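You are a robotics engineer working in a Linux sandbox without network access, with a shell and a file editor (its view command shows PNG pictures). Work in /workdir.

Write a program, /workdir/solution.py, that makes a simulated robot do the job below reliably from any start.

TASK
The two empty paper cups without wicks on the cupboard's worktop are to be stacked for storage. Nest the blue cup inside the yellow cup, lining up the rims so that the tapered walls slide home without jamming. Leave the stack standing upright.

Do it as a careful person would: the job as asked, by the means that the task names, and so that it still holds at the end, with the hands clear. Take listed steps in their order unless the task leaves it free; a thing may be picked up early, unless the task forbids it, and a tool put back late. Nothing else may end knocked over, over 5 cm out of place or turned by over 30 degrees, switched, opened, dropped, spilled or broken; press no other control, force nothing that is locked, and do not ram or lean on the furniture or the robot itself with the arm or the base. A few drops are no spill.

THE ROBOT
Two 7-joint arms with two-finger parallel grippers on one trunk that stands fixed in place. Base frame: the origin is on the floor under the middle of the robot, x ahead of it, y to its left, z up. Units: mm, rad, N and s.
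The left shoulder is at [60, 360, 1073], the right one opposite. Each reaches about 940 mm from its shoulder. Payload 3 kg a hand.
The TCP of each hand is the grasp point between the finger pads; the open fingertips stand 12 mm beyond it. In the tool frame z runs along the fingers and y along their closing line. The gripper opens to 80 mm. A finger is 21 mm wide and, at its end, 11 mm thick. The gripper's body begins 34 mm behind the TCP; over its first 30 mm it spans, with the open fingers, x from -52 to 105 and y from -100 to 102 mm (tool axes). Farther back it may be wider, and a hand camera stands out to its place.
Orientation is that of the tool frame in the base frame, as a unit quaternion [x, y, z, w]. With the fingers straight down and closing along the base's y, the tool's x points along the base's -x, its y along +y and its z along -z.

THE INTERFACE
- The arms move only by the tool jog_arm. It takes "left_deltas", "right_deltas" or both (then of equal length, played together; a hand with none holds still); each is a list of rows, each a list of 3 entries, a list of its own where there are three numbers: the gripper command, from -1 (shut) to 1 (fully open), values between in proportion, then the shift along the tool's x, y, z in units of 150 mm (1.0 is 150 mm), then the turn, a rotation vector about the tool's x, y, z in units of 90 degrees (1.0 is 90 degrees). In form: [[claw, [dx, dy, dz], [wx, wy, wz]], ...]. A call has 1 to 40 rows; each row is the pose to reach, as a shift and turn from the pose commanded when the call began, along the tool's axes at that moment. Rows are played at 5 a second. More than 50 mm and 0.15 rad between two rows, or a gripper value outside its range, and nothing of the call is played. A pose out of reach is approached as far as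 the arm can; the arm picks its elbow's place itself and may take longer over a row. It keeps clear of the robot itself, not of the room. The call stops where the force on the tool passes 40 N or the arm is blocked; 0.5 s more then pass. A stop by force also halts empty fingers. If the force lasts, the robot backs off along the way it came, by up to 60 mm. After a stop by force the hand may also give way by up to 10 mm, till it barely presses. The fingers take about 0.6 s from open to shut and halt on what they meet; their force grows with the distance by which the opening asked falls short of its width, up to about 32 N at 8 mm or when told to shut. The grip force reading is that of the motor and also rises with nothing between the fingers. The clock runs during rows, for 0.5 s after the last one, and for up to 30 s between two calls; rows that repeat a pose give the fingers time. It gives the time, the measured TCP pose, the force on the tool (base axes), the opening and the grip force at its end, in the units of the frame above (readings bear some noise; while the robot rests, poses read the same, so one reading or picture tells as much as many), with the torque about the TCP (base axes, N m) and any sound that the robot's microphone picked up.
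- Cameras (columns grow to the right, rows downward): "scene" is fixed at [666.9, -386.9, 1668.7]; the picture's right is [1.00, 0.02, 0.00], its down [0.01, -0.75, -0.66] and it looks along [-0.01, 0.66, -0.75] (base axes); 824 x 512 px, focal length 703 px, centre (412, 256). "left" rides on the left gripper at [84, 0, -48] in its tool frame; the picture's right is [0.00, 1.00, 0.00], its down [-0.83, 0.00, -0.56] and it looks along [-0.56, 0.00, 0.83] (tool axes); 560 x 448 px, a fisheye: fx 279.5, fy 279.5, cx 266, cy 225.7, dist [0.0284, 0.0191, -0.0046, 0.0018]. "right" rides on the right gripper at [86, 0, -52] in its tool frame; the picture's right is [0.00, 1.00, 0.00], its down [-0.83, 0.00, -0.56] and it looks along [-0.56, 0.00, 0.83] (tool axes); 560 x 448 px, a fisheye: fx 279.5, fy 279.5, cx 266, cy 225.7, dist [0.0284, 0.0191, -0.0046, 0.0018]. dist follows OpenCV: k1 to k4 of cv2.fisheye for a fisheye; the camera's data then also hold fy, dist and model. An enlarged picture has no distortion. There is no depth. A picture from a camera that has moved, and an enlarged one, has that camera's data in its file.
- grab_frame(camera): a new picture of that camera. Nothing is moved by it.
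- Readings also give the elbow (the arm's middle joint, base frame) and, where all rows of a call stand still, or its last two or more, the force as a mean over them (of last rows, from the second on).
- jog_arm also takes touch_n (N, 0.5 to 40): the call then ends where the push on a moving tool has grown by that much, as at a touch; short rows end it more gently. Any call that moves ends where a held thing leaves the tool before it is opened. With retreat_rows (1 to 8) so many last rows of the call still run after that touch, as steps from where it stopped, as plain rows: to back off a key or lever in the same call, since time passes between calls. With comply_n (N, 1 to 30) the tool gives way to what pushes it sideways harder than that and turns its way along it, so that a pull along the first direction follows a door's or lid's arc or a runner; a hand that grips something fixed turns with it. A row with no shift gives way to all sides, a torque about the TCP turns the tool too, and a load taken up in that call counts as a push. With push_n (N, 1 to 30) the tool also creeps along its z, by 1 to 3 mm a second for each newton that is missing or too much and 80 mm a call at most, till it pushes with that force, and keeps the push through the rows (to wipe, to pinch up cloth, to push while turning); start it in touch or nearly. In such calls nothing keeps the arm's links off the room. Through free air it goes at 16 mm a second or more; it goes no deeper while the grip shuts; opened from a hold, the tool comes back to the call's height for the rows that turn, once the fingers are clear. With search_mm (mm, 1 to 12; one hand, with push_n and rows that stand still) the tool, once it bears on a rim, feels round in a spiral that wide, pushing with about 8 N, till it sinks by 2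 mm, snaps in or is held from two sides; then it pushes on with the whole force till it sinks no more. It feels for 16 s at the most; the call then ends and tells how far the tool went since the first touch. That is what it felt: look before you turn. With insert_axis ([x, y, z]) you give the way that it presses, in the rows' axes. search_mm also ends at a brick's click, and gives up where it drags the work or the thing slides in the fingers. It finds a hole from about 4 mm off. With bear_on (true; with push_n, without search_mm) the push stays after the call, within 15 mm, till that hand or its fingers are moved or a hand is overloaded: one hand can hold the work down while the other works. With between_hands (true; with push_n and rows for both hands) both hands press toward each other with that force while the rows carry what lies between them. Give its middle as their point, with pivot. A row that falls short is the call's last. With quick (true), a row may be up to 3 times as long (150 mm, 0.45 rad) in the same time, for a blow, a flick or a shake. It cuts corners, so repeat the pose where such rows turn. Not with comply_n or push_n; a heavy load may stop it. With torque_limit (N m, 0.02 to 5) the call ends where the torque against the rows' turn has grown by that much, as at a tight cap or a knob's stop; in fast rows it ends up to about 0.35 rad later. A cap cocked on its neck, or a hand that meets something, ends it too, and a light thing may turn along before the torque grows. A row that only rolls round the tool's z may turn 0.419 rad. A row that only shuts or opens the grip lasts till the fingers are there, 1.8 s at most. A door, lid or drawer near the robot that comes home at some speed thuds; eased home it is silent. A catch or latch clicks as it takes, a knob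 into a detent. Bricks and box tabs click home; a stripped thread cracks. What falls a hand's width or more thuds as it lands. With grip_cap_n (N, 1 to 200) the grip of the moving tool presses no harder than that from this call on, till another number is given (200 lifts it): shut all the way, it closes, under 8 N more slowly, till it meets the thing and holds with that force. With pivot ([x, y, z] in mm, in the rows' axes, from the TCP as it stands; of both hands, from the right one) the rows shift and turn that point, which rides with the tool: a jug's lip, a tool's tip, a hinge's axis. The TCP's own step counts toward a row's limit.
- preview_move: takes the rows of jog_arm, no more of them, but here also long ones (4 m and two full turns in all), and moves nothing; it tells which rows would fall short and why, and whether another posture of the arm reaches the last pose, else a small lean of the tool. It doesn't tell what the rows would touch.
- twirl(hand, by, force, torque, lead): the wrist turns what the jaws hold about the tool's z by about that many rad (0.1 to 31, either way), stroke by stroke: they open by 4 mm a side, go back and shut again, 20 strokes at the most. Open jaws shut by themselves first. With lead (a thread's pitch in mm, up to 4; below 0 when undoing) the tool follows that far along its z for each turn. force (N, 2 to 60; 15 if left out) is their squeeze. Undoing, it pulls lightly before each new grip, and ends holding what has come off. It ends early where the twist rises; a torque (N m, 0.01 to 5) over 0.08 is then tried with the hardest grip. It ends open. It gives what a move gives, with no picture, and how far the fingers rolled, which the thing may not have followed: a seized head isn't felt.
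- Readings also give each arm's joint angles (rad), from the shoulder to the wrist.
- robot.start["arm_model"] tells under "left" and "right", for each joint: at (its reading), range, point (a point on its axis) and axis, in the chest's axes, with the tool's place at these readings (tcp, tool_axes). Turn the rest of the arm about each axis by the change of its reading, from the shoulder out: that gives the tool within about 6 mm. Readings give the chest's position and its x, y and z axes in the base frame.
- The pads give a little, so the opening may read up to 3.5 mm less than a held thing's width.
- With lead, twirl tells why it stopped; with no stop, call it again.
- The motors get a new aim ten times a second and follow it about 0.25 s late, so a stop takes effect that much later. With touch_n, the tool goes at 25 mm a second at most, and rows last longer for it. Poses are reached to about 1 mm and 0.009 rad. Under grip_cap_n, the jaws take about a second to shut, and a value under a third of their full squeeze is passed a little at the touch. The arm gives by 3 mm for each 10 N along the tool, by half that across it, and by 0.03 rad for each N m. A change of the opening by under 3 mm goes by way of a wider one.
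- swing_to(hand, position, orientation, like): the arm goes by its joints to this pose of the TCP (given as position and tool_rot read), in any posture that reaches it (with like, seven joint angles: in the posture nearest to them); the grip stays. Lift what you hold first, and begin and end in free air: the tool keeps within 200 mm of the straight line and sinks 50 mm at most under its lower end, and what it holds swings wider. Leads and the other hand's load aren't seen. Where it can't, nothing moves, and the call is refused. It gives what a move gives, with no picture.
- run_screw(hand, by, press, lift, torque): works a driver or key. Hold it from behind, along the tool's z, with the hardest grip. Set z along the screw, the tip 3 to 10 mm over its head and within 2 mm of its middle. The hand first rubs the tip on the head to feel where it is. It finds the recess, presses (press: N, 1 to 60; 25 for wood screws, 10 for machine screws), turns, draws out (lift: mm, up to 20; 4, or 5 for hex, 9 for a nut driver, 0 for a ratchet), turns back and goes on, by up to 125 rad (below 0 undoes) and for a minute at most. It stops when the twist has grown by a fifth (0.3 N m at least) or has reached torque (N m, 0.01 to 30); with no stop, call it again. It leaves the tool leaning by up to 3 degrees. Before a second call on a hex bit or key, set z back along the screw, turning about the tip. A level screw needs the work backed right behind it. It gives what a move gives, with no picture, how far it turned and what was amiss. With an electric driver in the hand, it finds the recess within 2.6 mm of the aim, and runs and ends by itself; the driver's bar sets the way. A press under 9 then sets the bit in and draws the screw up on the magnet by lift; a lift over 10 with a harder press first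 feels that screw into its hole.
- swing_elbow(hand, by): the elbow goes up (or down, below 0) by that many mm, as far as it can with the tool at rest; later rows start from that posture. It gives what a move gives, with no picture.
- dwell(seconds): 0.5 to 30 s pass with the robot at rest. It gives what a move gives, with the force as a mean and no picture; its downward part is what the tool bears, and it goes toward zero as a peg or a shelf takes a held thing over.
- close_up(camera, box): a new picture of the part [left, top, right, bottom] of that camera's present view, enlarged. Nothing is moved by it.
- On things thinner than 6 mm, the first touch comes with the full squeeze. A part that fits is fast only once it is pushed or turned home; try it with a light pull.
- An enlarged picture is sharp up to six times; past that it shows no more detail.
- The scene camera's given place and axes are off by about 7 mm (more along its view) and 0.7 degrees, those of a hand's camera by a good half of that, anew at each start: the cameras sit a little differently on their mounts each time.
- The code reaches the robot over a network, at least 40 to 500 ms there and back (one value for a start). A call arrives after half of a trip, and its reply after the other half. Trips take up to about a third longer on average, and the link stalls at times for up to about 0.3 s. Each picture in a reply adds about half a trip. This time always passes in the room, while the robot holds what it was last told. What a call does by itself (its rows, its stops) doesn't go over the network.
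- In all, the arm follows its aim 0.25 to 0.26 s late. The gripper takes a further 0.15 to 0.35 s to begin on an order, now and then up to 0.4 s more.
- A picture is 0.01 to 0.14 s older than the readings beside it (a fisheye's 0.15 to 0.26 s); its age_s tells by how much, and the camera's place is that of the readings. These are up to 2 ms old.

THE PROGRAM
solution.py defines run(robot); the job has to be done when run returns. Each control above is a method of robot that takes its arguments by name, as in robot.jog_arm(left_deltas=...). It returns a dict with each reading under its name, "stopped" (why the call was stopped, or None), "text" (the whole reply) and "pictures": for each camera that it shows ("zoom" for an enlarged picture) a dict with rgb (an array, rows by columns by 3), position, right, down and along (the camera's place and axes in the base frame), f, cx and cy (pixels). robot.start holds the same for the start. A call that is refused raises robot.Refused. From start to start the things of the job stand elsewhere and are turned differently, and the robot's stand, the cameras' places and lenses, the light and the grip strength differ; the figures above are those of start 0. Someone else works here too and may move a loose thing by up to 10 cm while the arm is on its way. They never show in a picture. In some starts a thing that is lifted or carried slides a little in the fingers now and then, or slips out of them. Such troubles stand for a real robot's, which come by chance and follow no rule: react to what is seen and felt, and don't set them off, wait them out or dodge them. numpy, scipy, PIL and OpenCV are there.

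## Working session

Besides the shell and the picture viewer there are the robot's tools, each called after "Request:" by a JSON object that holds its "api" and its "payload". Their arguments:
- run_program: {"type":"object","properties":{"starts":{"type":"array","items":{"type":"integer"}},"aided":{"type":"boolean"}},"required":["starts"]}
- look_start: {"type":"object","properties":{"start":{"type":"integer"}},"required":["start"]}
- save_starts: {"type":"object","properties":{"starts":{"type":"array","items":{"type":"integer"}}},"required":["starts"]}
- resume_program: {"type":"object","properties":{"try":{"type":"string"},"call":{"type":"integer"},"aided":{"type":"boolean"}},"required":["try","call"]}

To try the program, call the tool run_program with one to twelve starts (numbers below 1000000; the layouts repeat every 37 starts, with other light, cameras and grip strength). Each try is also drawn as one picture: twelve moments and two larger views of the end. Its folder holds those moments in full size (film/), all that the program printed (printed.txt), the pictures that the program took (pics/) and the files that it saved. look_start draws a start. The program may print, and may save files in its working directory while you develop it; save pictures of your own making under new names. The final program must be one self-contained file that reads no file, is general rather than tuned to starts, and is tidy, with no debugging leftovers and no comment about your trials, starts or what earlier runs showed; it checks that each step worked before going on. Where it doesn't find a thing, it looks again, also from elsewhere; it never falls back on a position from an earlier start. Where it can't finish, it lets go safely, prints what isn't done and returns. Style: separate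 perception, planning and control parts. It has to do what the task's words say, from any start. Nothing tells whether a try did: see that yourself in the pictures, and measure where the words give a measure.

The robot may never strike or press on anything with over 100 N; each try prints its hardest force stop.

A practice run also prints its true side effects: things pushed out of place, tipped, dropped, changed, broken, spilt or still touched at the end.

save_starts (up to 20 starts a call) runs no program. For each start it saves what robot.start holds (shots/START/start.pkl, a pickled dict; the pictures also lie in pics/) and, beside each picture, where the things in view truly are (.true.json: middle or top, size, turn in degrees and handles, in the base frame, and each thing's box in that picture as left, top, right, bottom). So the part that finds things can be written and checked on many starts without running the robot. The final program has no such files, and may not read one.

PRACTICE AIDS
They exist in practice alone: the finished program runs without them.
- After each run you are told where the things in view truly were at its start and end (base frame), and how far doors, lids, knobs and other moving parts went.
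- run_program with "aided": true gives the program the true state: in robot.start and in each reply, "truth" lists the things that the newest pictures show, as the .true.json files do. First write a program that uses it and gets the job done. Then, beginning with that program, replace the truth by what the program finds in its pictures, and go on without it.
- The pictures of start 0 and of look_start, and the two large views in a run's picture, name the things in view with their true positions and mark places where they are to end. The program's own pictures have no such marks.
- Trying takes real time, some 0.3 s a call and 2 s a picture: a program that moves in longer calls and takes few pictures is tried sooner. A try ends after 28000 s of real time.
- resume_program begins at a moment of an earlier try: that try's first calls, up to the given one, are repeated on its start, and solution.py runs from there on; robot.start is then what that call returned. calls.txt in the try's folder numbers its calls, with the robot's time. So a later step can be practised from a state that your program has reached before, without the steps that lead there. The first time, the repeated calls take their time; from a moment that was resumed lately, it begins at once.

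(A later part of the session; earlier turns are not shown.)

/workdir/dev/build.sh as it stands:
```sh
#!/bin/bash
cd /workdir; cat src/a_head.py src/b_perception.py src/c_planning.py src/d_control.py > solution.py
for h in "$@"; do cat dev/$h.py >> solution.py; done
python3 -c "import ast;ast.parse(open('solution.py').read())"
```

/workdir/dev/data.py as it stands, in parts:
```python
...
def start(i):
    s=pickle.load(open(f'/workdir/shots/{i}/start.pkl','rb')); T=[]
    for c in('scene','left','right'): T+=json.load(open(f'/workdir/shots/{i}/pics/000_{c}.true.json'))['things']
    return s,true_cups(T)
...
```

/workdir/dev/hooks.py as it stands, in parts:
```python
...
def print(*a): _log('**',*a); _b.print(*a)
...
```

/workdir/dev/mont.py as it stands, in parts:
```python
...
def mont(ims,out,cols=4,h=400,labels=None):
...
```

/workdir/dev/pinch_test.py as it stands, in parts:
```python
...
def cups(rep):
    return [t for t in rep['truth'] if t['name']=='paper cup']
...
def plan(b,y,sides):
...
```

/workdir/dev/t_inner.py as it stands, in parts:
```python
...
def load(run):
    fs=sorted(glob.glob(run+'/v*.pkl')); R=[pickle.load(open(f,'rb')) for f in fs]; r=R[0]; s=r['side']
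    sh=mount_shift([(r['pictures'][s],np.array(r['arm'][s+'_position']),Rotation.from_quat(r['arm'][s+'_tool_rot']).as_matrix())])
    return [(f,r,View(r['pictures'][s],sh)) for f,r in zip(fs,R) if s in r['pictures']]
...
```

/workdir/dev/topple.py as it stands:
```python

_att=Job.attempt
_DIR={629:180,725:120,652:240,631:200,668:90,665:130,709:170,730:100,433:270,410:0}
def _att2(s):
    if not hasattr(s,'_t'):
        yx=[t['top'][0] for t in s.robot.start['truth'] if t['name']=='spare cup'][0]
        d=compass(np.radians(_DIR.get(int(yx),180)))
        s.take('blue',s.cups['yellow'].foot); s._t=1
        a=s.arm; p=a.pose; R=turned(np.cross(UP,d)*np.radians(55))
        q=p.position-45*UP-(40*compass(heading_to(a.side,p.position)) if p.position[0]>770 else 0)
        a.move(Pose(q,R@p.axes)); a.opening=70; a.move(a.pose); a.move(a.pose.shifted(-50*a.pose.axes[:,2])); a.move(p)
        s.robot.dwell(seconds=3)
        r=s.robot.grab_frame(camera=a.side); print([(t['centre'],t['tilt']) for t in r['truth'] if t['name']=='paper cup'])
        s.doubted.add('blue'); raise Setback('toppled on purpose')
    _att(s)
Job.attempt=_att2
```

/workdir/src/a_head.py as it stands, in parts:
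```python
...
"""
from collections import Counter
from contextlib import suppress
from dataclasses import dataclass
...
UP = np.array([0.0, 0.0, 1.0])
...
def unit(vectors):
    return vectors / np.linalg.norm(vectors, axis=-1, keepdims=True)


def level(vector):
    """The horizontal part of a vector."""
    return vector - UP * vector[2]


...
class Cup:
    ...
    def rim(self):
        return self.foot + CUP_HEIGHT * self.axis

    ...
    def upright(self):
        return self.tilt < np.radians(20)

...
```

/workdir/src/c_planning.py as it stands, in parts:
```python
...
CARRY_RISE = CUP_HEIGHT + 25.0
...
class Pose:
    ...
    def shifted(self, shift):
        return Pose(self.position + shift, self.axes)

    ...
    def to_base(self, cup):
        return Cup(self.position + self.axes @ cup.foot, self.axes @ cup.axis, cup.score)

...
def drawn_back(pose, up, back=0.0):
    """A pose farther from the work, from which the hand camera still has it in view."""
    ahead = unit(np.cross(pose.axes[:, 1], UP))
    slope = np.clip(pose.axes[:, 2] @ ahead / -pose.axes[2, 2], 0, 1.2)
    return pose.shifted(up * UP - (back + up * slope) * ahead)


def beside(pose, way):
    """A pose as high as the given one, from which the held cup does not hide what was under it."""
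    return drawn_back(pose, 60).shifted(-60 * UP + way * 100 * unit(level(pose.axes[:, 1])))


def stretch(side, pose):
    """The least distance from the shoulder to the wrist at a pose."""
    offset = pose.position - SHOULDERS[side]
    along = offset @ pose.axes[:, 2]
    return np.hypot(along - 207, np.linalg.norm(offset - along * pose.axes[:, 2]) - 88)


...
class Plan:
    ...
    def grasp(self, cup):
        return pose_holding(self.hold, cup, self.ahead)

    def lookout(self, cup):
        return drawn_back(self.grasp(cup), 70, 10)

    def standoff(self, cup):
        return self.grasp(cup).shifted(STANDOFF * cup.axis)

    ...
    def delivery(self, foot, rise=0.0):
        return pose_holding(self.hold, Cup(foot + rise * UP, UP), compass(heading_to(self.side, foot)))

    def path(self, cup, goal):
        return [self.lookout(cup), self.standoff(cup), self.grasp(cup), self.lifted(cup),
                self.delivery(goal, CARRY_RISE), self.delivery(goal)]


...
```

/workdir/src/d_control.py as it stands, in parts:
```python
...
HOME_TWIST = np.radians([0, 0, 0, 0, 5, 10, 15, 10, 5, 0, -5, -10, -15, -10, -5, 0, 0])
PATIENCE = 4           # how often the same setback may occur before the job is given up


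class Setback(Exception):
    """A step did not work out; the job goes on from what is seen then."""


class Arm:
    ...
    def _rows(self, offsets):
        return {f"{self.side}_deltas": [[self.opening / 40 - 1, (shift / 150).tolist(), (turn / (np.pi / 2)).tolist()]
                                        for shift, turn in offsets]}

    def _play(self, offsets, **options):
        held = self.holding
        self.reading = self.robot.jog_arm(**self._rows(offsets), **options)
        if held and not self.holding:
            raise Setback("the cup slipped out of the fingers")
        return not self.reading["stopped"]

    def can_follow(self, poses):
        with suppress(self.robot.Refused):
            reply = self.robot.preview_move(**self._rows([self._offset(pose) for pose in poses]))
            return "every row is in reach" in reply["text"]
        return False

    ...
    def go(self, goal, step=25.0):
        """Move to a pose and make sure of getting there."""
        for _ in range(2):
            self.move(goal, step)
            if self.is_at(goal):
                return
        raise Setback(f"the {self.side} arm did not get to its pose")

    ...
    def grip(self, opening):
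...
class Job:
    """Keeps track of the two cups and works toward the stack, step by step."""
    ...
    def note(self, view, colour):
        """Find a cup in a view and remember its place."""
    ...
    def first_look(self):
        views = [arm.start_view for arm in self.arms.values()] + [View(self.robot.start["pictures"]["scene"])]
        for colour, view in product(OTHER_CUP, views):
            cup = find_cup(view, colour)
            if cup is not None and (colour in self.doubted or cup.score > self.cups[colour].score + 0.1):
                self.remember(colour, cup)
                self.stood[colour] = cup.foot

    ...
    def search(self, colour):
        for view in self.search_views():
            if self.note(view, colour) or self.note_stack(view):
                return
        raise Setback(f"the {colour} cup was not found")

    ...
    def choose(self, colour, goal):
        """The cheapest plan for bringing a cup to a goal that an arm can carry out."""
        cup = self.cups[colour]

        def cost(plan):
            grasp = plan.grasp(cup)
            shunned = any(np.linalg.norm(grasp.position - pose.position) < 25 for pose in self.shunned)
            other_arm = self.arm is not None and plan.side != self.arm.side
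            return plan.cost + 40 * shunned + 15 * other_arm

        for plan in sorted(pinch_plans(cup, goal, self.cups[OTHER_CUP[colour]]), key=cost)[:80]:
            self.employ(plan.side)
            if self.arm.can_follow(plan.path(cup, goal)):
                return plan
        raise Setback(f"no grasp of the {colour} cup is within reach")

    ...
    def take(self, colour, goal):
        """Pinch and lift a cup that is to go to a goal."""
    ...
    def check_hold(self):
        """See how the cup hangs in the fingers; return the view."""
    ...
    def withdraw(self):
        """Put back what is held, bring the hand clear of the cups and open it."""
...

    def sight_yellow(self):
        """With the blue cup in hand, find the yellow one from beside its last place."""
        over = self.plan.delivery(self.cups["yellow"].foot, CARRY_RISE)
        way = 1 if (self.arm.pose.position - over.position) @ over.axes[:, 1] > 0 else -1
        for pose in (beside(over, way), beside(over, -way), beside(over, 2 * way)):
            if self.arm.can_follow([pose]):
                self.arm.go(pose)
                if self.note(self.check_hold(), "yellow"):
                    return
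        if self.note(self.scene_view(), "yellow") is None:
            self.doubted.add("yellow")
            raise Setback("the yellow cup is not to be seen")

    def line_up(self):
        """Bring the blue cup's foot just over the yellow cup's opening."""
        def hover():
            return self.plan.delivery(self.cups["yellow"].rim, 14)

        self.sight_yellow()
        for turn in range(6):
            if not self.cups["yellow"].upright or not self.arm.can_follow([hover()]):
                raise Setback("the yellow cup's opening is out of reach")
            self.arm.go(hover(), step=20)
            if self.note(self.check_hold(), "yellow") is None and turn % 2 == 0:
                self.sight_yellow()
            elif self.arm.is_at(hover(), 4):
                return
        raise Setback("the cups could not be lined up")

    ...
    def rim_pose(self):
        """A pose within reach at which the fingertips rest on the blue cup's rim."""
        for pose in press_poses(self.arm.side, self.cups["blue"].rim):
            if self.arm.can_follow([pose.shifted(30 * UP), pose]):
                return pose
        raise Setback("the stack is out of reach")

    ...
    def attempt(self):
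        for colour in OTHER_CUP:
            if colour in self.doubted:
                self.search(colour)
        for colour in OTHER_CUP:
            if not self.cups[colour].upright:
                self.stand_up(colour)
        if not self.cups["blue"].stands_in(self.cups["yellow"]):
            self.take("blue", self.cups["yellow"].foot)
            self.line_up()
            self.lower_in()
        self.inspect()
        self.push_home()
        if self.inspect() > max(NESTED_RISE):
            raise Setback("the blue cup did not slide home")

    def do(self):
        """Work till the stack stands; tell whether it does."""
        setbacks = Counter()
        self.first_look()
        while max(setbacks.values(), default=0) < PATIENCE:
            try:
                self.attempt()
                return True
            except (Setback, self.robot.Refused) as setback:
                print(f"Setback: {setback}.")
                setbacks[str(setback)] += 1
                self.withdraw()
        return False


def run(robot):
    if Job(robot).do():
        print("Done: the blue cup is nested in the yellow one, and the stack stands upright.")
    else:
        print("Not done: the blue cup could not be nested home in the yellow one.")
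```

```bash
cd /workdir && sed -n '/toppled on purpose/,/no grasp/p' runs/024_start42/log.txt | cut -c1-165 | awk '/preview/{n++; if(n>2) next} {print}'; python3 - <<'EOF'
import pickle,glob,cv2,numpy as np,sys
sys.path.insert(0,'dev'); from mont import mont
fs=sorted(glob.glob('runs/024_start42/v*.pkl'))[5:11]+sorted(glob.glob('runs/024_start46/v*.pkl'))[4:6]
ims=[]
for f in fs:
    r=pickle.load(open(f,'rb')); ims.append(np.ascontiguousarray(r['pictures'][r['side']]['rgb'][...,::-1]))
mont(ims,'/tmp/m.png',4,280,[f[-24:-4] for f in fs])
EOF
```

```text
** Setback: toppled on purpose.
41.4 withdraw>grip l [727.9, 97.0, 1089.8] F [-0.2, 0.1, -0.6] w 80.0 0.0  
  pic 6 [([722.0, 77.0, 942.0], 84, -91.0), ([629.0, -74.0, 950.0], 0, 23.0)]
    find_cup blue ([723.5, 75.7, 941.8], 84.3, 0.93)
PLAN left lean 30 wall -1.0 ahead [ 0.  0. -1.] cost 10.1
53.3 stand_up>take>approach>travel>go l [704.8, 109.2, 1015.1] F [0.5, -0.4, 0.7] w 80.0 0.1  
  pic 7 [([722.0, 77.0, 942.0], 84, -91.0), ([629.0, -74.0, 950.0], 0, 23.0)]
    find_cup blue ([723.6, 76.3, 941.7], 85.0, 0.91)
    find_cup yellow ([629.0, -74.7, 949.8], 0.0, 0.79)
59.4 _att2>stand_up>take>approach>go l [660.5, 118.0, 947.3] F [-0.3, -0.1, -0.3] w 59.0 0.2  
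  pic 8 [([723.0, 77.0, 941.0], 84, -91.0), ([629.0, -74.0, 950.0], 0, 23.0)]
    find_cup blue ([723.6, 76.7, 941.4], 84.2, 0.93)
65.5 _att2>stand_up>take>straddle>feel l [695.8, 115.8, 946.6] F [-0.1, 0.3, -0.1] w 44.1 0.1  
  pic 9 [([723.0, 77.0, 941.0], 84, -91.0), ([629.0, -74.0, 950.0], 0, 23.0)]
    find_cup blue ([723.6, 76.6, 941.3], 84.4, 0.96)
70.3 _att2>stand_up>take>straddle>feel l [695.4, 114.5, 944.2] F [0.3, -0.7, -0.2] w 44.1 0.1  
  pic 10 [([723.0, 77.0, 941.0], 84, -91.0), ([629.0, -74.0, 950.0], 0, 23.0)]
    find_cup blue ([723.7, 76.7, 941.3], 84.4, 0.96)
77.8 _att2>stand_up>take>grip l [695.3, 114.2, 944.6] F [0.2, -0.6, 0.1] w 6.3 7.5  
81.5 _att2>stand_up>take>go l [696.4, 114.8, 1132.2] F [-0.1, 0.0, 0.9] w 5.8 7.5  
87.6 _att2>stand_up>go l [700.4, 35.4, 1088.9] F [-0.6, 0.3, 0.4] w 0.0 0.0 stopped in row 25 (left hand): the held thing left the tool; the commanded pose is now th
** Setback: the cup slipped out of the fingers.
88.9 withdraw>grip l [700.4, 35.3, 1088.9] F [-0.5, 0.0, 0.2] w 80.1 0.1  
  pic 11 [([665.0, 76.0, 941.0], 84, 93.0), ([629.0, -74.0, 950.0], 0, 23.0)]
    find_cup blue None
    find_cup yellow ([628.4, -74.9, 949.8], 0.0, 0.97)
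    find_inner_cup blue None
95.8 search>search_views>views_from>travel>go l [585.9, 98.5, 1089.5] F [0.8, -0.2, 0.1] w 80.1 0.2  
  pic 12 [([665.0, 76.0, 941.0], 84, 93.0), ([629.0, -74.0, 950.0], 0, 23.0)]
    find_cup blue ([666.1, 75.3, 941.2], 84.2, 0.91)
PLAN left lean 30 wall -1.0 ahead [ 0.  0. -1.] cost 10.4
105.5 stand_up>take>approach>travel>go l [638.7, 101.8, 1013.4] F [-0.3, -1.1, -0.3] w 80.1 0.1  
  pic 13 [([665.0, 76.0, 941.0], 84, 93.0), ([629.0, -74.0, 950.0], 0, 23.0)]
    find_cup blue ([665.9, 76.3, 941.1], 84.9, 0.94)
    find_cup yellow ([629.1, -74.6, 949.9], 0.0, 0.95)
111.3 _att2>stand_up>take>approach>go l [596.1, 105.7, 948.3] F [0.0, -0.1, 0.8] w 64.8 0.0  
  pic 14 [([665.0, 76.0, 941.0], 84, 93.0), ([629.0, -74.0, 950.0], 0, 23.0)]
    find_cup blue ([665.7, 76.3, 941.3], 84.2, 0.95)
117.5 _att2>stand_up>take>straddle>feel l [630.5, 107.4, 944.1] F [-0.3, -1.2, 0.7] w 44.0 0.0  
  pic 15 [([665.0, 76.0, 941.0], 84, 93.0), ([629.0, -74.0, 950.0], 0, 23.0)]
    find_cup blue ([665.5, 76.0, 941.4], 84.4, 0.96)
125.6 _att2>stand_up>take>grip l [630.5, 107.4, 944.3] F [-0.4, 0.2, -0.7] w 5.9 7.7  
129.2 _att2>stand_up>take>go l [628.8, 104.5, 1131.4] F [0.4, 0.1, -0.1] w 5.9 8.1  
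133.3 _att2>stand_up>go l [679.8, 59.3, 1103.0] F [0.0, -0.1, 0.3] w 0.0 0.1 stopped in row 18 (left hand): the held thing left the tool; the commanded pose is now t
** Setback: the cup slipped out of the fingers.
134.7 withdraw>grip l [679.4, 59.6, 1103.3] F [-0.5, -0.1, -0.5] w 80.3 0.0  
  pic 16 [([779.0, 161.0, 941.0], 84, 157.0), ([629.0, -74.0, 950.0], 0, 23.0)]
    find_cup blue ([778.2, 159.4, 940.5], 83.4, 0.97)
PLAN left lean 55 wall -1.0 ahead [ 0.44 -0.23 -0.87] cost 36.7
144.7 stand_up>take>approach>travel>go l [810.7, 168.4, 1028.9] F [-0.9, 0.7, 0.9] w 80.3 0.1  
  pic 17 [([779.0, 161.0, 941.0], 84, 157.0), ([629.0, -74.0, 950.0], 0, 23.0)]
    find_cup blue ([778.4, 159.7, 941.6], 84.0, 0.84)
    find_cup yellow None
151.4 _att2>stand_up>take>approach>go l [834.1, 205.4, 965.0] F [0.0, 0.1, 0.2] w 45.2 0.0  
  pic 18 [([769.0, 157.0, 950.0], 180, 83.0), ([629.0, -74.0, 950.0], 0, 23.0)]
    find_cup blue None
** Setback: the blue cup is not where it was seen.
155.2 _run_code>withdraw l [829.8, 230.9, 997.8] F [-0.2, -0.6, 0.2] w 43.8 0.0  
156.6 _run_code>withdraw l [829.5, 232.5, 1078.8] F [0.5, -0.1, -0.5] w 43.8 0.1  
157.9 withdraw>grip l [829.5, 232.5, 1078.8] F [-0.7, 0.5, -0.3] w 80.0 0.0  
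  pic 19 [([769.0, 157.0, 950.0], 180, 83.0), ([629.0, -74.0, 950.0], 0, 23.0)]
    find_cup blue None
    find_cup yellow None
164.8 search>search_views>views_from>travel>go l [699.7, 252.9, 1078.7] F [-1.3, 0.0, -0.4] w 80.0 0.0  
  pic 20 [([769.0, 157.0, 950.0], 180, 83.0), ([629.0, -74.0, 950.0], 0, 23.0)]
    find_cup blue ([784.8, 144.7, 933.3], 172.9, 0.78)
** Setback: no grasp of the blue cup is within reach.
```

View /tmp/m.png

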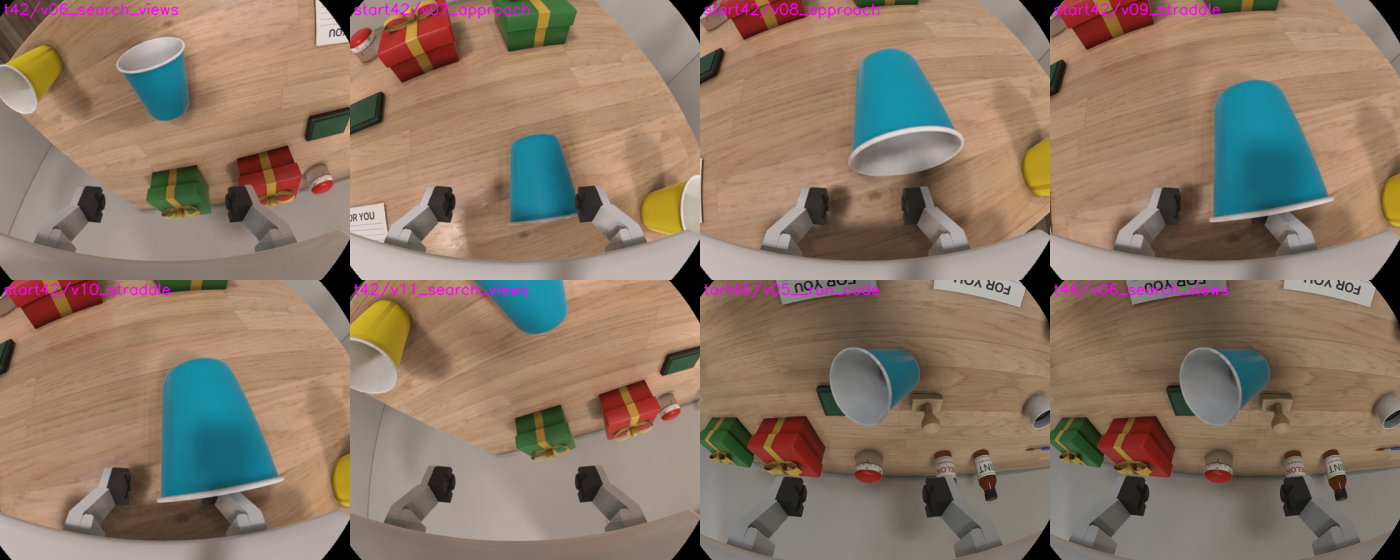

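```bash
cd /workdir && python3 - <<'EOF'
p='src/c_planning.py'; s=open(p).read()
s=s.replace('''        return drawn_back(self.grasp(cup), 70, 10)
''','''        return drawn_back(self.grasp(cup), 70, 10) if cup.upright else self.standoff(cup).shifted(110 * UP)
''')
open(p,'w').write(s)
p='dev/topple.py'; s=open(p).read()
s=s.replace('np.radians(55)','np.radians(68)').replace('-45*UP','-35*UP')
open(p,'w').write(s)
EOF
dev/build.sh hooks topple
```

```text
(no output)
```

Request:
{"api": "run_program", "payload": {"starts": [45,46,38,47], "aided": true}}

```text
start 45: the program ran to its end; ended at 117 s after 77 calls; force stops 0; side effects: none; picture: runs/025_start45/film.png
truly, at the start (base frame, mm): paper cup middle [789.0, 60.0, 950.0], turned -16.0 degrees; spare cup top [725.0, -158.0, 915.0], turned -83.0 degrees; paper cup middle [725.0, -158.0, 950.0], turned -83.0 degrees; index card middle [752.0, 230.0, 911.0], turned -91.0 degrees; index card middle [752.0, 400.0, 911.0], turned -92.0 degrees; ink pad middle [850.0, 330.0, 917.0], turned -90.0 degrees
truly, at the end (base frame, mm): paper cup middle [727.0, -157.0, 978.0], turned -38.0 degrees; spare cup top [727.0, -157.0, 915.0], turned -83.0 degrees; paper cup middle [727.0, -157.0, 950.0], turned -83.0 degrees; box lid middle [1042.0, -110.0, 982.0], turned -89.0 degrees; gift box middle [1042.0, -110.0, 946.0], turned -89.0 degrees
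truly, parts that move: dial turns from 0 (shut) to 355 (open) degrees: 0 at the start, 0 to 0 on the way, 0 at the end
Setback: the blue cup is not where it was seen.
[([740.0, 18.0, 950.0], 0), ([725.0, -158.0, 950.0], 0)]
Setback: toppled on purpose.
Done: the blue cup is nested in the yellow one, and the stack stands upright.

start 46: the program ran to its end; ended at 135 s after 77 calls; force stops 0; side effects: none; picture: runs/025_start46/film.png
truly, at the start (base frame, mm): paper cup middle [756.0, 298.0, 950.0], turned 51.0 degrees; spare cup top [652.0, -12.0, 915.0], turned -3.0 degrees; index card middle [660.0, 279.0, 911.0], turned -91.0 degrees; index card middle [660.0, 449.0, 911.0], turned -93.0 degrees; paper cup middle [652.0, -12.0, 950.0], turned -3.0 degrees; seedless watermelon candle middle [690.0, 580.0, 947.0], turned 180.0 degrees
truly, at the end (base frame, mm): paper cup middle [653.0, -12.0, 982.0], turned 11.0 degrees; spare cup top [653.0, -12.0, 915.0], turned -4.0 degrees; paper cup middle [653.0, -12.0, 950.0], turned -4.0 degrees; index card middle [660.0, 279.0, 911.0], turned -91.0 degrees; box lid middle [950.0, -61.0, 982.0], turned -89.0 degrees; box lid middle [950.0, 139.0, 982.0], turned -86.0 degrees; ink pad middle [850.0, 280.0, 917.0], turned -90.0 degrees; gift box middle [950.0, -61.0, 946.0], turned -89.0 degrees; gift box middle [950.0, 139.0, 946.0], turned -86.0 degrees
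truly, parts that move: dial turns from 0 (shut) to 355 (open) degrees: 0 at the start, 0 to 0 on the way, 0 at the end
Setback: the blue cup is not where it was seen.
[([790.0, 471.0, 950.0], 0)]
Setback: toppled on purpose.
Done: the blue cup is nested in the yellow one, and the stack stands upright.

start 38: the program ran to its end; ended at 204 s after 140 calls; force stops 0; side effects: none; picture: runs/025_start38/film.png
truly, at the start (base frame, mm): paper cup middle [747.0, 161.0, 950.0], turned 99.0 degrees; spare cup top [631.0, -202.0, 915.0], turned -50.0 degrees; index card middle [661.0, 180.0, 911.0], turned -91.0 degrees; index card middle [661.0, 350.0, 911.0], turned -92.0 degrees; paper cup middle [631.0, -202.0, 950.0], turned -50.0 degrees; ink pad middle [900.0, 280.0, 917.0], turned -90.0 degrees; box lid middle [951.0, 40.0, 982.0], turned -86.0 degrees
truly, at the end (base frame, mm): paper cup middle [630.0, -203.0, 979.0], turned 34.0 degrees; spare cup top [630.0, -203.0, 915.0], turned -54.0 degrees; paper cup middle [630.0, -203.0, 950.0], turned -54.0 degrees; index card middle [661.0, 180.0, 911.0], turned -91.0 degrees; box lid middle [951.0, -160.0, 982.0], turned -89.0 degrees; gift box middle [951.0, -160.0, 946.0], turned -89.0 degrees; box lid middle [951.0, 40.0, 982.0], turned -86.0 degrees; gift box middle [951.0, 40.0, 946.0], turned -86.0 degrees
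truly, parts that move: dial turns from 0 (shut) to 355 (open) degrees: 0 at the start, 0 to 0 on the way, 0 at the end
[([797.0, 202.0, 950.0], 0), ([631.0, -202.0, 950.0], 0)]
Setback: toppled on purpose.
Setback: the cup slipped out of the fingers.
Setback: the blue cup is not where it was seen.
Setback: the cup slipped out of the fingers.
Setback: the cup slipped out of the fingers.
Done: the blue cup is nested in the yellow one, and the stack stands upright.

start 47: the program ran to its end; ended at 129 s after 73 calls; force stops 0; side effects: none; picture: runs/025_start47/film.png
truly, at the start (base frame, mm): paper cup middle [555.0, -400.0, 950.0], turned 76.0 degrees; spare cup top [433.0, -359.0, 915.0], turned 63.0 degrees; paper cup middle [433.0, -359.0, 950.0], turned 63.0 degrees
truly, at the end (base frame, mm): paper cup middle [434.0, -358.0, 980.0], turned 78.0 degrees; spare cup top [434.0, -358.0, 915.0], turned 59.0 degrees; paper cup middle [434.0, -358.0, 950.0], turned 59.0 degrees; index card middle [692.0, -296.0, 911.0], turned -136.0 degrees
truly, parts that move: dial turns from 0 (shut) to 355 (open) degrees: 0 at the start, 0 to 0 on the way, 0 at the end
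[([563.0, -396.0, 950.0], 0), ([433.0, -359.0, 950.0], 0)]
Setback: toppled on purpose.
Done: the blue cup is nested in the yellow one, and the stack stands upright.
```

```bash
cd /workdir && sed -n '/toppled on purpose/,/lower_in/p' runs/025_start38/log.txt | grep -v "find_\|approach\|withdraw\|park" | cut -c1-175
```

```text
** Setback: toppled on purpose.
  pic 5 [([797.0, 202.0, 950.0], 0, 76.0), ([631.0, -202.0, 950.0], 0, -50.0)]
PLAN left lean 25 wall 1.0 ahead [ 0.98 -0.21  0.  ] cost 5.2
  pic 6 [([797.0, 202.0, 950.0], 0, 76.0)]
  pic 7 [([797.0, 202.0, 950.0], 0, 76.0)]
54.3 _att2>take>straddle>feel l [802.6, 233.2, 985.6] F [0.8, 0.5, 0.9] w 44.8 0.0  
  pic 8 [([797.0, 202.0, 950.0], 0, 76.0)]
60.3 _att2>take>grip l [802.7, 233.3, 984.8] F [0.4, 0.3, -0.4] w 6.0 9.8  
63.4 _att2>take>go l [804.8, 231.4, 1090.4] F [-0.9, -1.0, -0.5] w 6.0 7.1  
66.2 _att2>line_up>sight_yellow>go l [741.5, 37.6, 1090.2] F [-0.2, -0.7, 0.4] w 0.5 0.1 stopped in row 10 (left hand): the held thing left the tool; the commanded pose is now
** Setback: the cup slipped out of the fingers.
  pic 9 [([765.0, 118.0, 950.0], 0, 75.0), ([631.0, -202.0, 950.0], 0, -50.0)]
PLAN left lean 25 wall 1.0 ahead [ 0.95 -0.32  0.  ] cost 5.2
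  pic 10 [([818.0, 130.0, 950.0], 0, 76.0), ([631.0, -202.0, 950.0], 0, -50.0)]
** Setback: the blue cup is not where it was seen.
PLAN left lean 25 wall 1.0 ahead [ 0.96 -0.29  0.  ] cost 5.2
  pic 11 [([818.0, 130.0, 950.0], 0, 76.0), ([631.0, -202.0, 950.0], 0, -50.0)]
  pic 12 [([818.0, 130.0, 950.0], 0, 76.0), ([631.0, -202.0, 950.0], 0, -50.0)]
86.1 _att2>take>straddle>feel l [827.9, 161.9, 982.6] F [0.0, -0.1, -0.1] w 43.5 0.0  
  pic 13 [([818.0, 130.0, 950.0], 0, 76.0), ([631.0, -202.0, 950.0], 0, -50.0)]
88.7 _att2>take>straddle>feel l [826.5, 161.0, 984.8] F [0.7, -0.1, -0.1] w 43.5 0.1  
  pic 14 [([818.0, 130.0, 950.0], 0, 76.0), ([631.0, -202.0, 950.0], 0, -50.0)]
94.5 _att2>take>grip l [826.4, 160.8, 984.8] F [0.3, 0.2, -0.2] w 5.6 10.2  
97.5 _att2>take>go l [824.6, 161.9, 1089.0] F [-1.1, -0.1, -0.3] w 6.0 10.9  
100.5 _att2>line_up>sight_yellow>go l [732.2, -36.5, 1090.6] F [0.4, -0.6, -0.5] w 0.3 25.3 stopped in row 11 (left hand): the held thing left the tool; the commanded pose is 
** Setback: the cup slipped out of the fingers.
  pic 15 [([765.0, 38.0, 950.0], 0, 58.0), ([631.0, -202.0, 950.0], 0, -50.0)]
PLAN left lean 25 wall 1.0 ahead [ 0.91 -0.41  0.  ] cost 5.2
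  pic 16 [([765.0, 38.0, 950.0], 0, 58.0), ([631.0, -202.0, 950.0], 0, -50.0)]
  pic 17 [([765.0, 38.0, 950.0], 0, 58.0), ([631.0, -202.0, 950.0], 0, -50.0)]
118.1 _att2>take>straddle>feel l [775.5, 66.7, 983.7] F [0.1, 0.5, 0.4] w 46.4 0.0  
  pic 18 [([765.0, 38.0, 950.0], 0, 58.0), ([631.0, -202.0, 950.0], 0, -50.0)]
121.2 _att2>take>straddle>feel l [777.6, 68.6, 983.6] F [1.6, 0.4, -0.4] w 44.5 0.0  
  pic 19 [([765.0, 38.0, 950.0], 0, 58.0), ([631.0, -202.0, 950.0], 0, -50.0)]
127.2 _att2>take>grip l [777.4, 68.5, 984.1] F [0.6, 0.4, 0.1] w 5.9 10.0  
130.2 _att2>take>go l [777.6, 66.4, 1092.3] F [-0.5, 0.3, 0.2] w 6.0 7.7  
132.5 _att2>line_up>sight_yellow>go l [711.2, -73.8, 1087.5] F [0.7, -0.7, 0.5] w 0.5 0.0 stopped in row 7 (left hand): the held thing left the tool; the commanded pose is now
** Setback: the cup slipped out of the fingers.
  pic 20 [([752.0, 8.0, 950.0], 0, 50.0), ([631.0, -202.0, 950.0], 0, -50.0)]
PLAN left lean 25 wall 1.0 ahead [ 0.89 -0.45  0.  ] cost 5.2
  pic 21 [([752.0, 8.0, 950.0], 0, 50.0), ([631.0, -202.0, 950.0], 0, -50.0)]
  pic 22 [([752.0, 8.0, 950.0], 0, 50.0), ([631.0, -202.0, 950.0], 0, -50.0)]
149.0 _att2>take>straddle>feel l [768.6, 36.2, 983.5] F [0.1, -0.5, -0.4] w 43.8 0.1  
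  pic 23 [([752.0, 8.0, 950.0], 0, 50.0), ([631.0, -202.0, 950.0], 0, -50.0)]
151.6 _att2>take>straddle>feel l [766.0, 37.0, 985.0] F [-0.2, -0.5, 0.5] w 43.8 0.1  
  pic 24 [([752.0, 8.0, 950.0], 0, 50.0), ([631.0, -202.0, 950.0], 0, -50.0)]
157.5 _att2>take>grip l [766.1, 37.2, 985.2] F [-0.2, -0.3, 0.0] w 5.6 10.4  
160.5 _att2>take>go l [765.5, 38.0, 1088.9] F [-0.7, -0.2, -1.1] w 5.7 10.0  
162.6 _att2>line_up>sight_yellow>go l [703.3, -87.7, 1090.8] F [0.6, -0.1, 0.7] w 5.5 9.8  
  pic 25 [([683.0, -113.0, 1056.0], 3, 34.0), ([631.0, -202.0, 950.0], 0, -50.0)]
166.9 _att2>line_up>go l [653.3, -181.0, 1080.5] F [-0.4, 0.2, -0.1] w 5.4 9.6  
  pic 26 [([632.0, -204.0, 1046.0], 1, 34.0), ([631.0, -202.0, 950.0], 0, -50.0)]
169.7 _att2>lower_in>go l [652.9, -177.8, 1074.4] F [-0.2, -0.2, -0.7] w 5.4 9.6  
```

```bash
cd /workdir && python3 - <<'EOF'
import glob,re
out=[]
for f in sorted(glob.glob('runs/0[12]*_start*/log.txt')):
    if f[5:8]<'014': continue
    L=open(f).read().splitlines(); z=None; row=[]
    for i,l in enumerate(L):
        m=re.search(r' [lr] \[[-0-9.]*, [-0-9.]*, ([0-9.]*)\] F',l)
        if m: z=float(m.group(1))
        m=re.search(r'find_held_cup blue \(\[.*, ([0-9.]*)\], ([0-9.]*),',l)
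        if m: row.append(f"{z-float(m.group(1)):.0f}/{float(m.group(2)):.0f}")
        if 'left the tool' in l or 'not seen in the fingers' in l: row.append('SLIP')
    out.append(f[5:8]+':'+f.split('start')[1].split('/')[0]+' '+' '.join(row))
print(' | '.join(out))
EOF
```

```text
014:0 34/0 33/0 32/2 36/0 36/0 35/1 35/0 35/0 33/2 35/0 36/0 30/6 34/0 35/0 33/2 35/1 35/0 32/2 34/1 34/0 32/2 36/1 35/0 34/2 35/0 34/0 29/5 34/0 34/0 30/4 35/0 35/0 34/2 | 014:10 34/3 35/0 33/1 35/0 | 014:2 34/1 35/0 35/0 34/1 34/0 34/1 34/1 34/0 34/0 35/0 34/0 33/2 35/1 34/0 34/1 35/1 35/0 34/1 34/0 35/0 34/1 35/2 35/0 33/3 34/1 35/0 35/1 34/1 35/0 34/1 35/1 36/0 35/0 35/1 35/0 35/1 | 014:5 SLIP 34/1 34/0 33/1 35/4 35/0 33/1 35/1 35/0 34/1 36/0 36/0 34/1 34/0 34/0 33/2 33/0 33/0 28/9 35/1 34/0 33/1 35/0 35/0 32/3 36/5 36/5 36/0 34/1 36/2 | 015:0 34/0 34/0 | 015:10 34/1 35/0 | 015:2 34/2 35/0 | 015:3 35/1 34/0 | 016:0 35/0 35/0 | 016:13 36/1 34/0 | 016:2 34/1 34/1 | 016:3 35/0 35/0 | 017:116 33/1 33/0 | 017:153 36/8 35/0 | 017:190 34/1 34/0 | 017:227 32/5 33/0 | 017:42 34/1 35/3 | 017:44 35/0 36/0 | 017:79 35/0 35/0 | 017:81 34/0 35/0 | 018:42 34/1 35/0 35/0 | 019:37 36/1 35/0 | 019:38 34/1 34/0 | 019:40 35/1 35/0 | 019:46 36/1 36/0 | 019:47 36/0 35/0 | 019:50 35/1 34/0 | 020:37 37/0 36/0 | 020:38 36/0 36/2 | 020:40 34/1 34/0 | 020:46 35/0 35/0 | 021:39 35/2 35/0 | 021:40 36/1 36/0 | 021:41 35/4 35/0 | 021:43 35/1 35/2 | 021:45 34/1 34/0 | 021:48 36/1 36/0 | 021:51 SLIP 35/1 35/0 | 021:53 34/1 35/0 | 022:40 35/1 35/0 | 022:41 35/5 35/0 | 022:45 35/1 35/0 | 022:48 35/0 35/0 | 022:53 35/0 36/0 | 023:42 35/0 34/0 | 023:45 35/1 36/0 | 023:46 35/1 34/1 | 023:50  | 024:42 SLIP SLIP | 024:45 34/1 35/0 | 024:46  | 025:38 SLIP SLIP SLIP 35/3 35/0 | 025:45 33/1 33/0 | 025:46 36/1 35/0 | 025:47 36/1 36/0
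```

```bash
cd /workdir && python3 - <<'EOF'
p='src/d_control.py'; s=open(p).read()
s=s.replace('''PATIENCE = 4           # how often the same setback may occur before the job is given up


class Setback(Exception):
    """A step did not work out; the job goes on from what is seen then."""
''','''PATIENCE = 15          # the job is given up once the setbacks weigh this much


class Setback(Exception):
    """A step did not work out; the job goes on from what is seen then."""
    weight = 1


class DeadEnd(Setback):
    """A setback that a further try is unlikely to overcome."""
    weight = 5
''')
s=s.replace('''        self.reading = self.robot.jog_arm(**self._rows(offsets), **options)
''','''        try:
            self.reading = self.robot.jog_arm(**self._rows(offsets), **options)
        except self.robot.Refused as refusal:
            raise DeadEnd(f"a move was refused ({refusal})") from refusal
''')
for m in ('f"the {colour} cup was not found"','f"no grasp of the {colour} cup is within reach"','"the stack is out of reach"','"the blue cup did not slide home"'):
    assert 'Setback('+m in s; s=s.replace('Setback('+m,'DeadEnd('+m)
old=s[s.index('    def do(self):'):]
s=s.replace(old,'''    def do(self):
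        """Work till the stack stands; return the setback that ended the work, if any."""
        self.first_look()
        patience = PATIENCE
        while True:
            try:
                self.attempt()
                return None
            except Setback as setback:
                print(f"Setback: {setback}.")
                with suppress(Setback):
                    self.withdraw()
                patience -= setback.weight
                if patience <= 0:
                    return setback


def run(robot):
    setback = Job(robot).do()
    if setback is None:
        print("Done: the blue cup is nested in the yellow one, and the stack stands upright.")
    else:
        print(f"Not done: the blue cup is not nested home in the yellow one, since {setback}.")
''')
old=s[s.index('    def sight_yellow'):s.index('    def line_up')]
s=s.replace(old,'''    def sight_yellow(self):
        """With the blue cup in hand, find the yellow one from near its last place."""
        over = self.plan.delivery(self.cups["yellow"].foot, CARRY_RISE)
        for pose in sighting_poses(over, self.arm.pose):
            if self.arm.can_follow([pose]):
                self.arm.go(pose)
                if self.note(self.check_hold(), "yellow"):
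                    return
        self.doubted.add("yellow")
        raise Setback("the yellow cup is not where it was seen")

''')
open(p,'w').write(s)
p='src/a_head.py'; s=open(p).read()
s=s.replace('from collections import Counter\n','')
open(p,'w').write(s)
p='src/c_planning.py'; s=open(p).read()
old=s[s.index('def beside'):s.index('def stretch')]
s=s.replace(old,'''def sighting_poses(over, start):
    """Poses from which to look past a held cup at a place: on the way to it, over it, beside it."""
    way = level(start.position - over.position)
    short = way * min(1.0, 110 / (np.linalg.norm(way) + 1e-6))
    across = 100 * unit(level(over.axes[:, 1]))
    return [over.shifted(shift) for shift in (short, 0.0, across, -across)]


''')
open(p,'w').write(s)
EOF
cat > dev/carry.py <<'EOF'

PINCH_DEPTH=16.0
_att=Job.attempt
_cnt=[0]
def _att2(s):
    if _cnt[0]<10:
        if 'blue' in s.doubted: s.search('blue')
        home=s.cups['blue'].foot
        s.take('blue',s.cups['yellow'].foot); a=s.arm; p=a.pose; y=s.cups['yellow'].foot
        q=p.shifted(level(y-home)*0.5)
        out=[]
        try:
            while _cnt[0]<10:
                _cnt[0]+=1
                a.go(q); a.go(p); s.check_hold(); h=s.plan.hold
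                out.append(f"{-h.rim@h.axis*-1:.0f}/{np.degrees(a.pose.to_base(h).tilt):.0f}")
        finally: print(*out)
        raise Setback('carried')
Job.attempt=_att2
EOF
dev/build.sh hooks carry
```

```text
(no output)
```

Request:
{"api": "run_program", "payload": {"starts": [38,42,51], "aided": true}}

```text
start 38: the program ran to its end; ended at 166 s after 121 calls; force stops 0; side effects: none; picture: runs/026_start38/film.png
truly, at the start (base frame, mm): paper cup middle [747.0, 161.0, 950.0], turned 99.0 degrees; spare cup top [631.0, -202.0, 915.0], turned -50.0 degrees; index card middle [661.0, 180.0, 911.0], turned -91.0 degrees; index card middle [661.0, 350.0, 911.0], turned -92.0 degrees; paper cup middle [631.0, -202.0, 950.0], turned -50.0 degrees; ink pad middle [900.0, 280.0, 917.0], turned -90.0 degrees; box lid middle [951.0, 40.0, 982.0], turned -86.0 degrees
truly, at the end (base frame, mm): paper cup middle [696.0, -58.0, 950.0], turned 93.0 degrees; spare cup top [631.0, -202.0, 915.0], turned -50.0 degrees; paper cup middle [631.0, -202.0, 950.0], turned -50.0 degrees; index card middle [661.0, 180.0, 911.0], turned -91.0 degrees; box lid middle [951.0, 40.0, 982.0], turned -86.0 degrees; gift box middle [951.0, 40.0, 946.0], turned -86.0 degrees; box lid middle [951.0, -160.0, 982.0], turned -89.0 degrees; gift box middle [951.0, -160.0, 946.0], turned -89.0 degrees; ink pad middle [900.0, 280.0, 917.0], turned -90.0 degrees; index card middle [661.0, 350.0, 911.0], turned -92.0 degrees
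truly, parts that move: dial turns from 0 (shut) to 355 (open) degrees: 0 at the start, 0 to 0 on the way, 0 at the end
Setback: the blue cup is not where it was seen.

Setback: the cup slipped out of the fingers.
16/3 16/3 16/3 16/3 16/3 15/6
Setback: the cup slipped out of the fingers.
Setback: the cup slipped out of the fingers.
16/3 16/3
Setback: carried.
Done: the blue cup is nested in the yellow one, and the stack stands upright.

start 42: the program ran to its end; ended at 155 s after 120 calls; force stops 0; side effects: none; picture: runs/026_start42/film.png
truly, at the start (base frame, mm): paper cup middle [738.0, 124.0, 950.0], turned -36.0 degrees; spare cup top [629.0, -74.0, 915.0], turned 23.0 degrees; paper cup middle [629.0, -74.0, 950.0], turned 23.0 degrees; index card middle [710.0, 339.0, 911.0], turned -91.0 degrees
truly, at the end (base frame, mm): paper cup middle [736.0, 86.0, 950.0], turned -45.0 degrees; spare cup top [629.0, -74.0, 915.0], turned 23.0 degrees; paper cup middle [629.0, -74.0, 950.0], turned 23.0 degrees; index card middle [710.0, 339.0, 911.0], turned -91.0 degrees; box lid middle [1000.0, 199.0, 982.0], turned -86.0 degrees; box lid middle [1000.0, -1.0, 982.0], turned -89.0 degrees; gift box middle [1000.0, 199.0, 946.0], turned -86.0 degrees; ink pad middle [900.0, 330.0, 917.0], turned -90.0 degrees; gift box middle [1000.0, -1.0, 946.0], turned -89.0 degrees; rubber stamp middle [900.0, 450.0, 942.0], turned -90.0 degrees; dial middle [1080.0, 350.0, 958.0], turned to 0.0 degrees (shut 0.0, open 355.0); index card middle [710.0, 509.0, 911.0], turned -93.0 degrees; kitchen timer middle [1080.0, 350.0, 927.0], turned -90.0 degrees
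truly, parts that move: dial turns from 0 (shut) to 355 (open) degrees: 0 at the start, 0 to 0 on the way, 0 at the end

Setback: the cup slipped out of the fingers.
Setback: the cup slipped out of the fingers.
Setback: the cup slipped out of the fingers.
16/1 17/1 17/1 17/1 16/4 16/7 16/6 16/7 16/7
Setback: carried.
Done: the blue cup is nested in the yellow one, and the stack stands upright.

start 51: the program ran to its end; ended at 103 s after 68 calls; force stops 0; side effects: none; picture: runs/026_start51/film.png
truly, at the start (base frame, mm): paper cup middle [813.0, 53.0, 950.0], turned 13.0 degrees; spare cup top [745.0, -200.0, 915.0], turned 58.0 degrees; paper cup middle [745.0, -200.0, 950.0], turned 58.0 degrees; index card middle [660.0, 137.0, 911.0], turned -91.0 degrees; index card middle [660.0, 307.0, 911.0], turned -93.0 degrees; ink pad middle [850.0, 280.0, 917.0], turned -90.0 degrees; box lid middle [950.0, -203.0, 982.0], turned -89.0 degrees; rubber stamp middle [850.0, 400.0, 942.0], turned -90.0 degrees; gift box middle [950.0, -203.0, 946.0], turned -89.0 degrees; box lid middle [950.0, -3.0, 982.0], turned -86.0 degrees
truly, at the end (base frame, mm): paper cup middle [764.0, -49.0, 950.0], turned 25.0 degrees; spare cup top [745.0, -200.0, 915.0], turned 58.0 degrees; paper cup middle [745.0, -200.0, 950.0], turned 58.0 degrees; box lid middle [950.0, -3.0, 982.0], turned -86.0 degrees; box lid middle [950.0, -203.0, 982.0], turned -89.0 degrees; gift box middle [950.0, -3.0, 946.0], turned -86.0 degrees; gift box middle [950.0, -203.0, 946.0], turned -89.0 degrees; index card middle [660.0, 137.0, 911.0], turned -91.0 degrees; ink pad middle [850.0, 280.0, 917.0], turned -90.0 degrees; index card middle [660.0, 307.0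, 911.0], turned -93.0 degrees
truly, parts that move: dial turns from 0 (shut) to 355 (open) degrees: 0 at the start, 0 to 0 on the way, 0 at the end
16/1 16/1 16/5 16/5 16/5
Setback: the cup slipped out of the fingers.
15/1 15/1 15/1
Setback: the cup slipped out of the fingers.
Done: the blue cup is nested in the yellow one, and the stack stands upright.
```

```bash
cd /workdir && cat > dev/drop.py <<'EOF'

_att=Job.attempt
_OFF={629:4,725:12,652:20,631:28,668:38,665:50,709:16,730:24,433:32,410:44}
def _att2(s):
    if not hasattr(s,'_t'):
        y=[t['top'] for t in s.robot.start['truth'] if t['name']=='spare cup'][0]
        y=np.array([y[0],y[1],910.]); b=s.cups['blue'].foot
        s.take('blue',s.cups['yellow'].foot); s._t=1
        a=s.arm; a.go(s.plan.delivery(y+unit(level(b-y))*_OFF[int(y[0])],CARRY_RISE-5))
        a.grip(16.5)
        s.robot.dwell(seconds=2)
        r=s.robot.grab_frame(camera=a.side); print(_OFF[int(y[0])],[(t['centre'],t['tilt']) for t in r['truth'] if t['name']=='paper cup'])
        raise Setback('dropped on purpose')
    _att(s)
Job.attempt=_att2
EOF
dev/build.sh hooks drop
```

```text
(no output)
```

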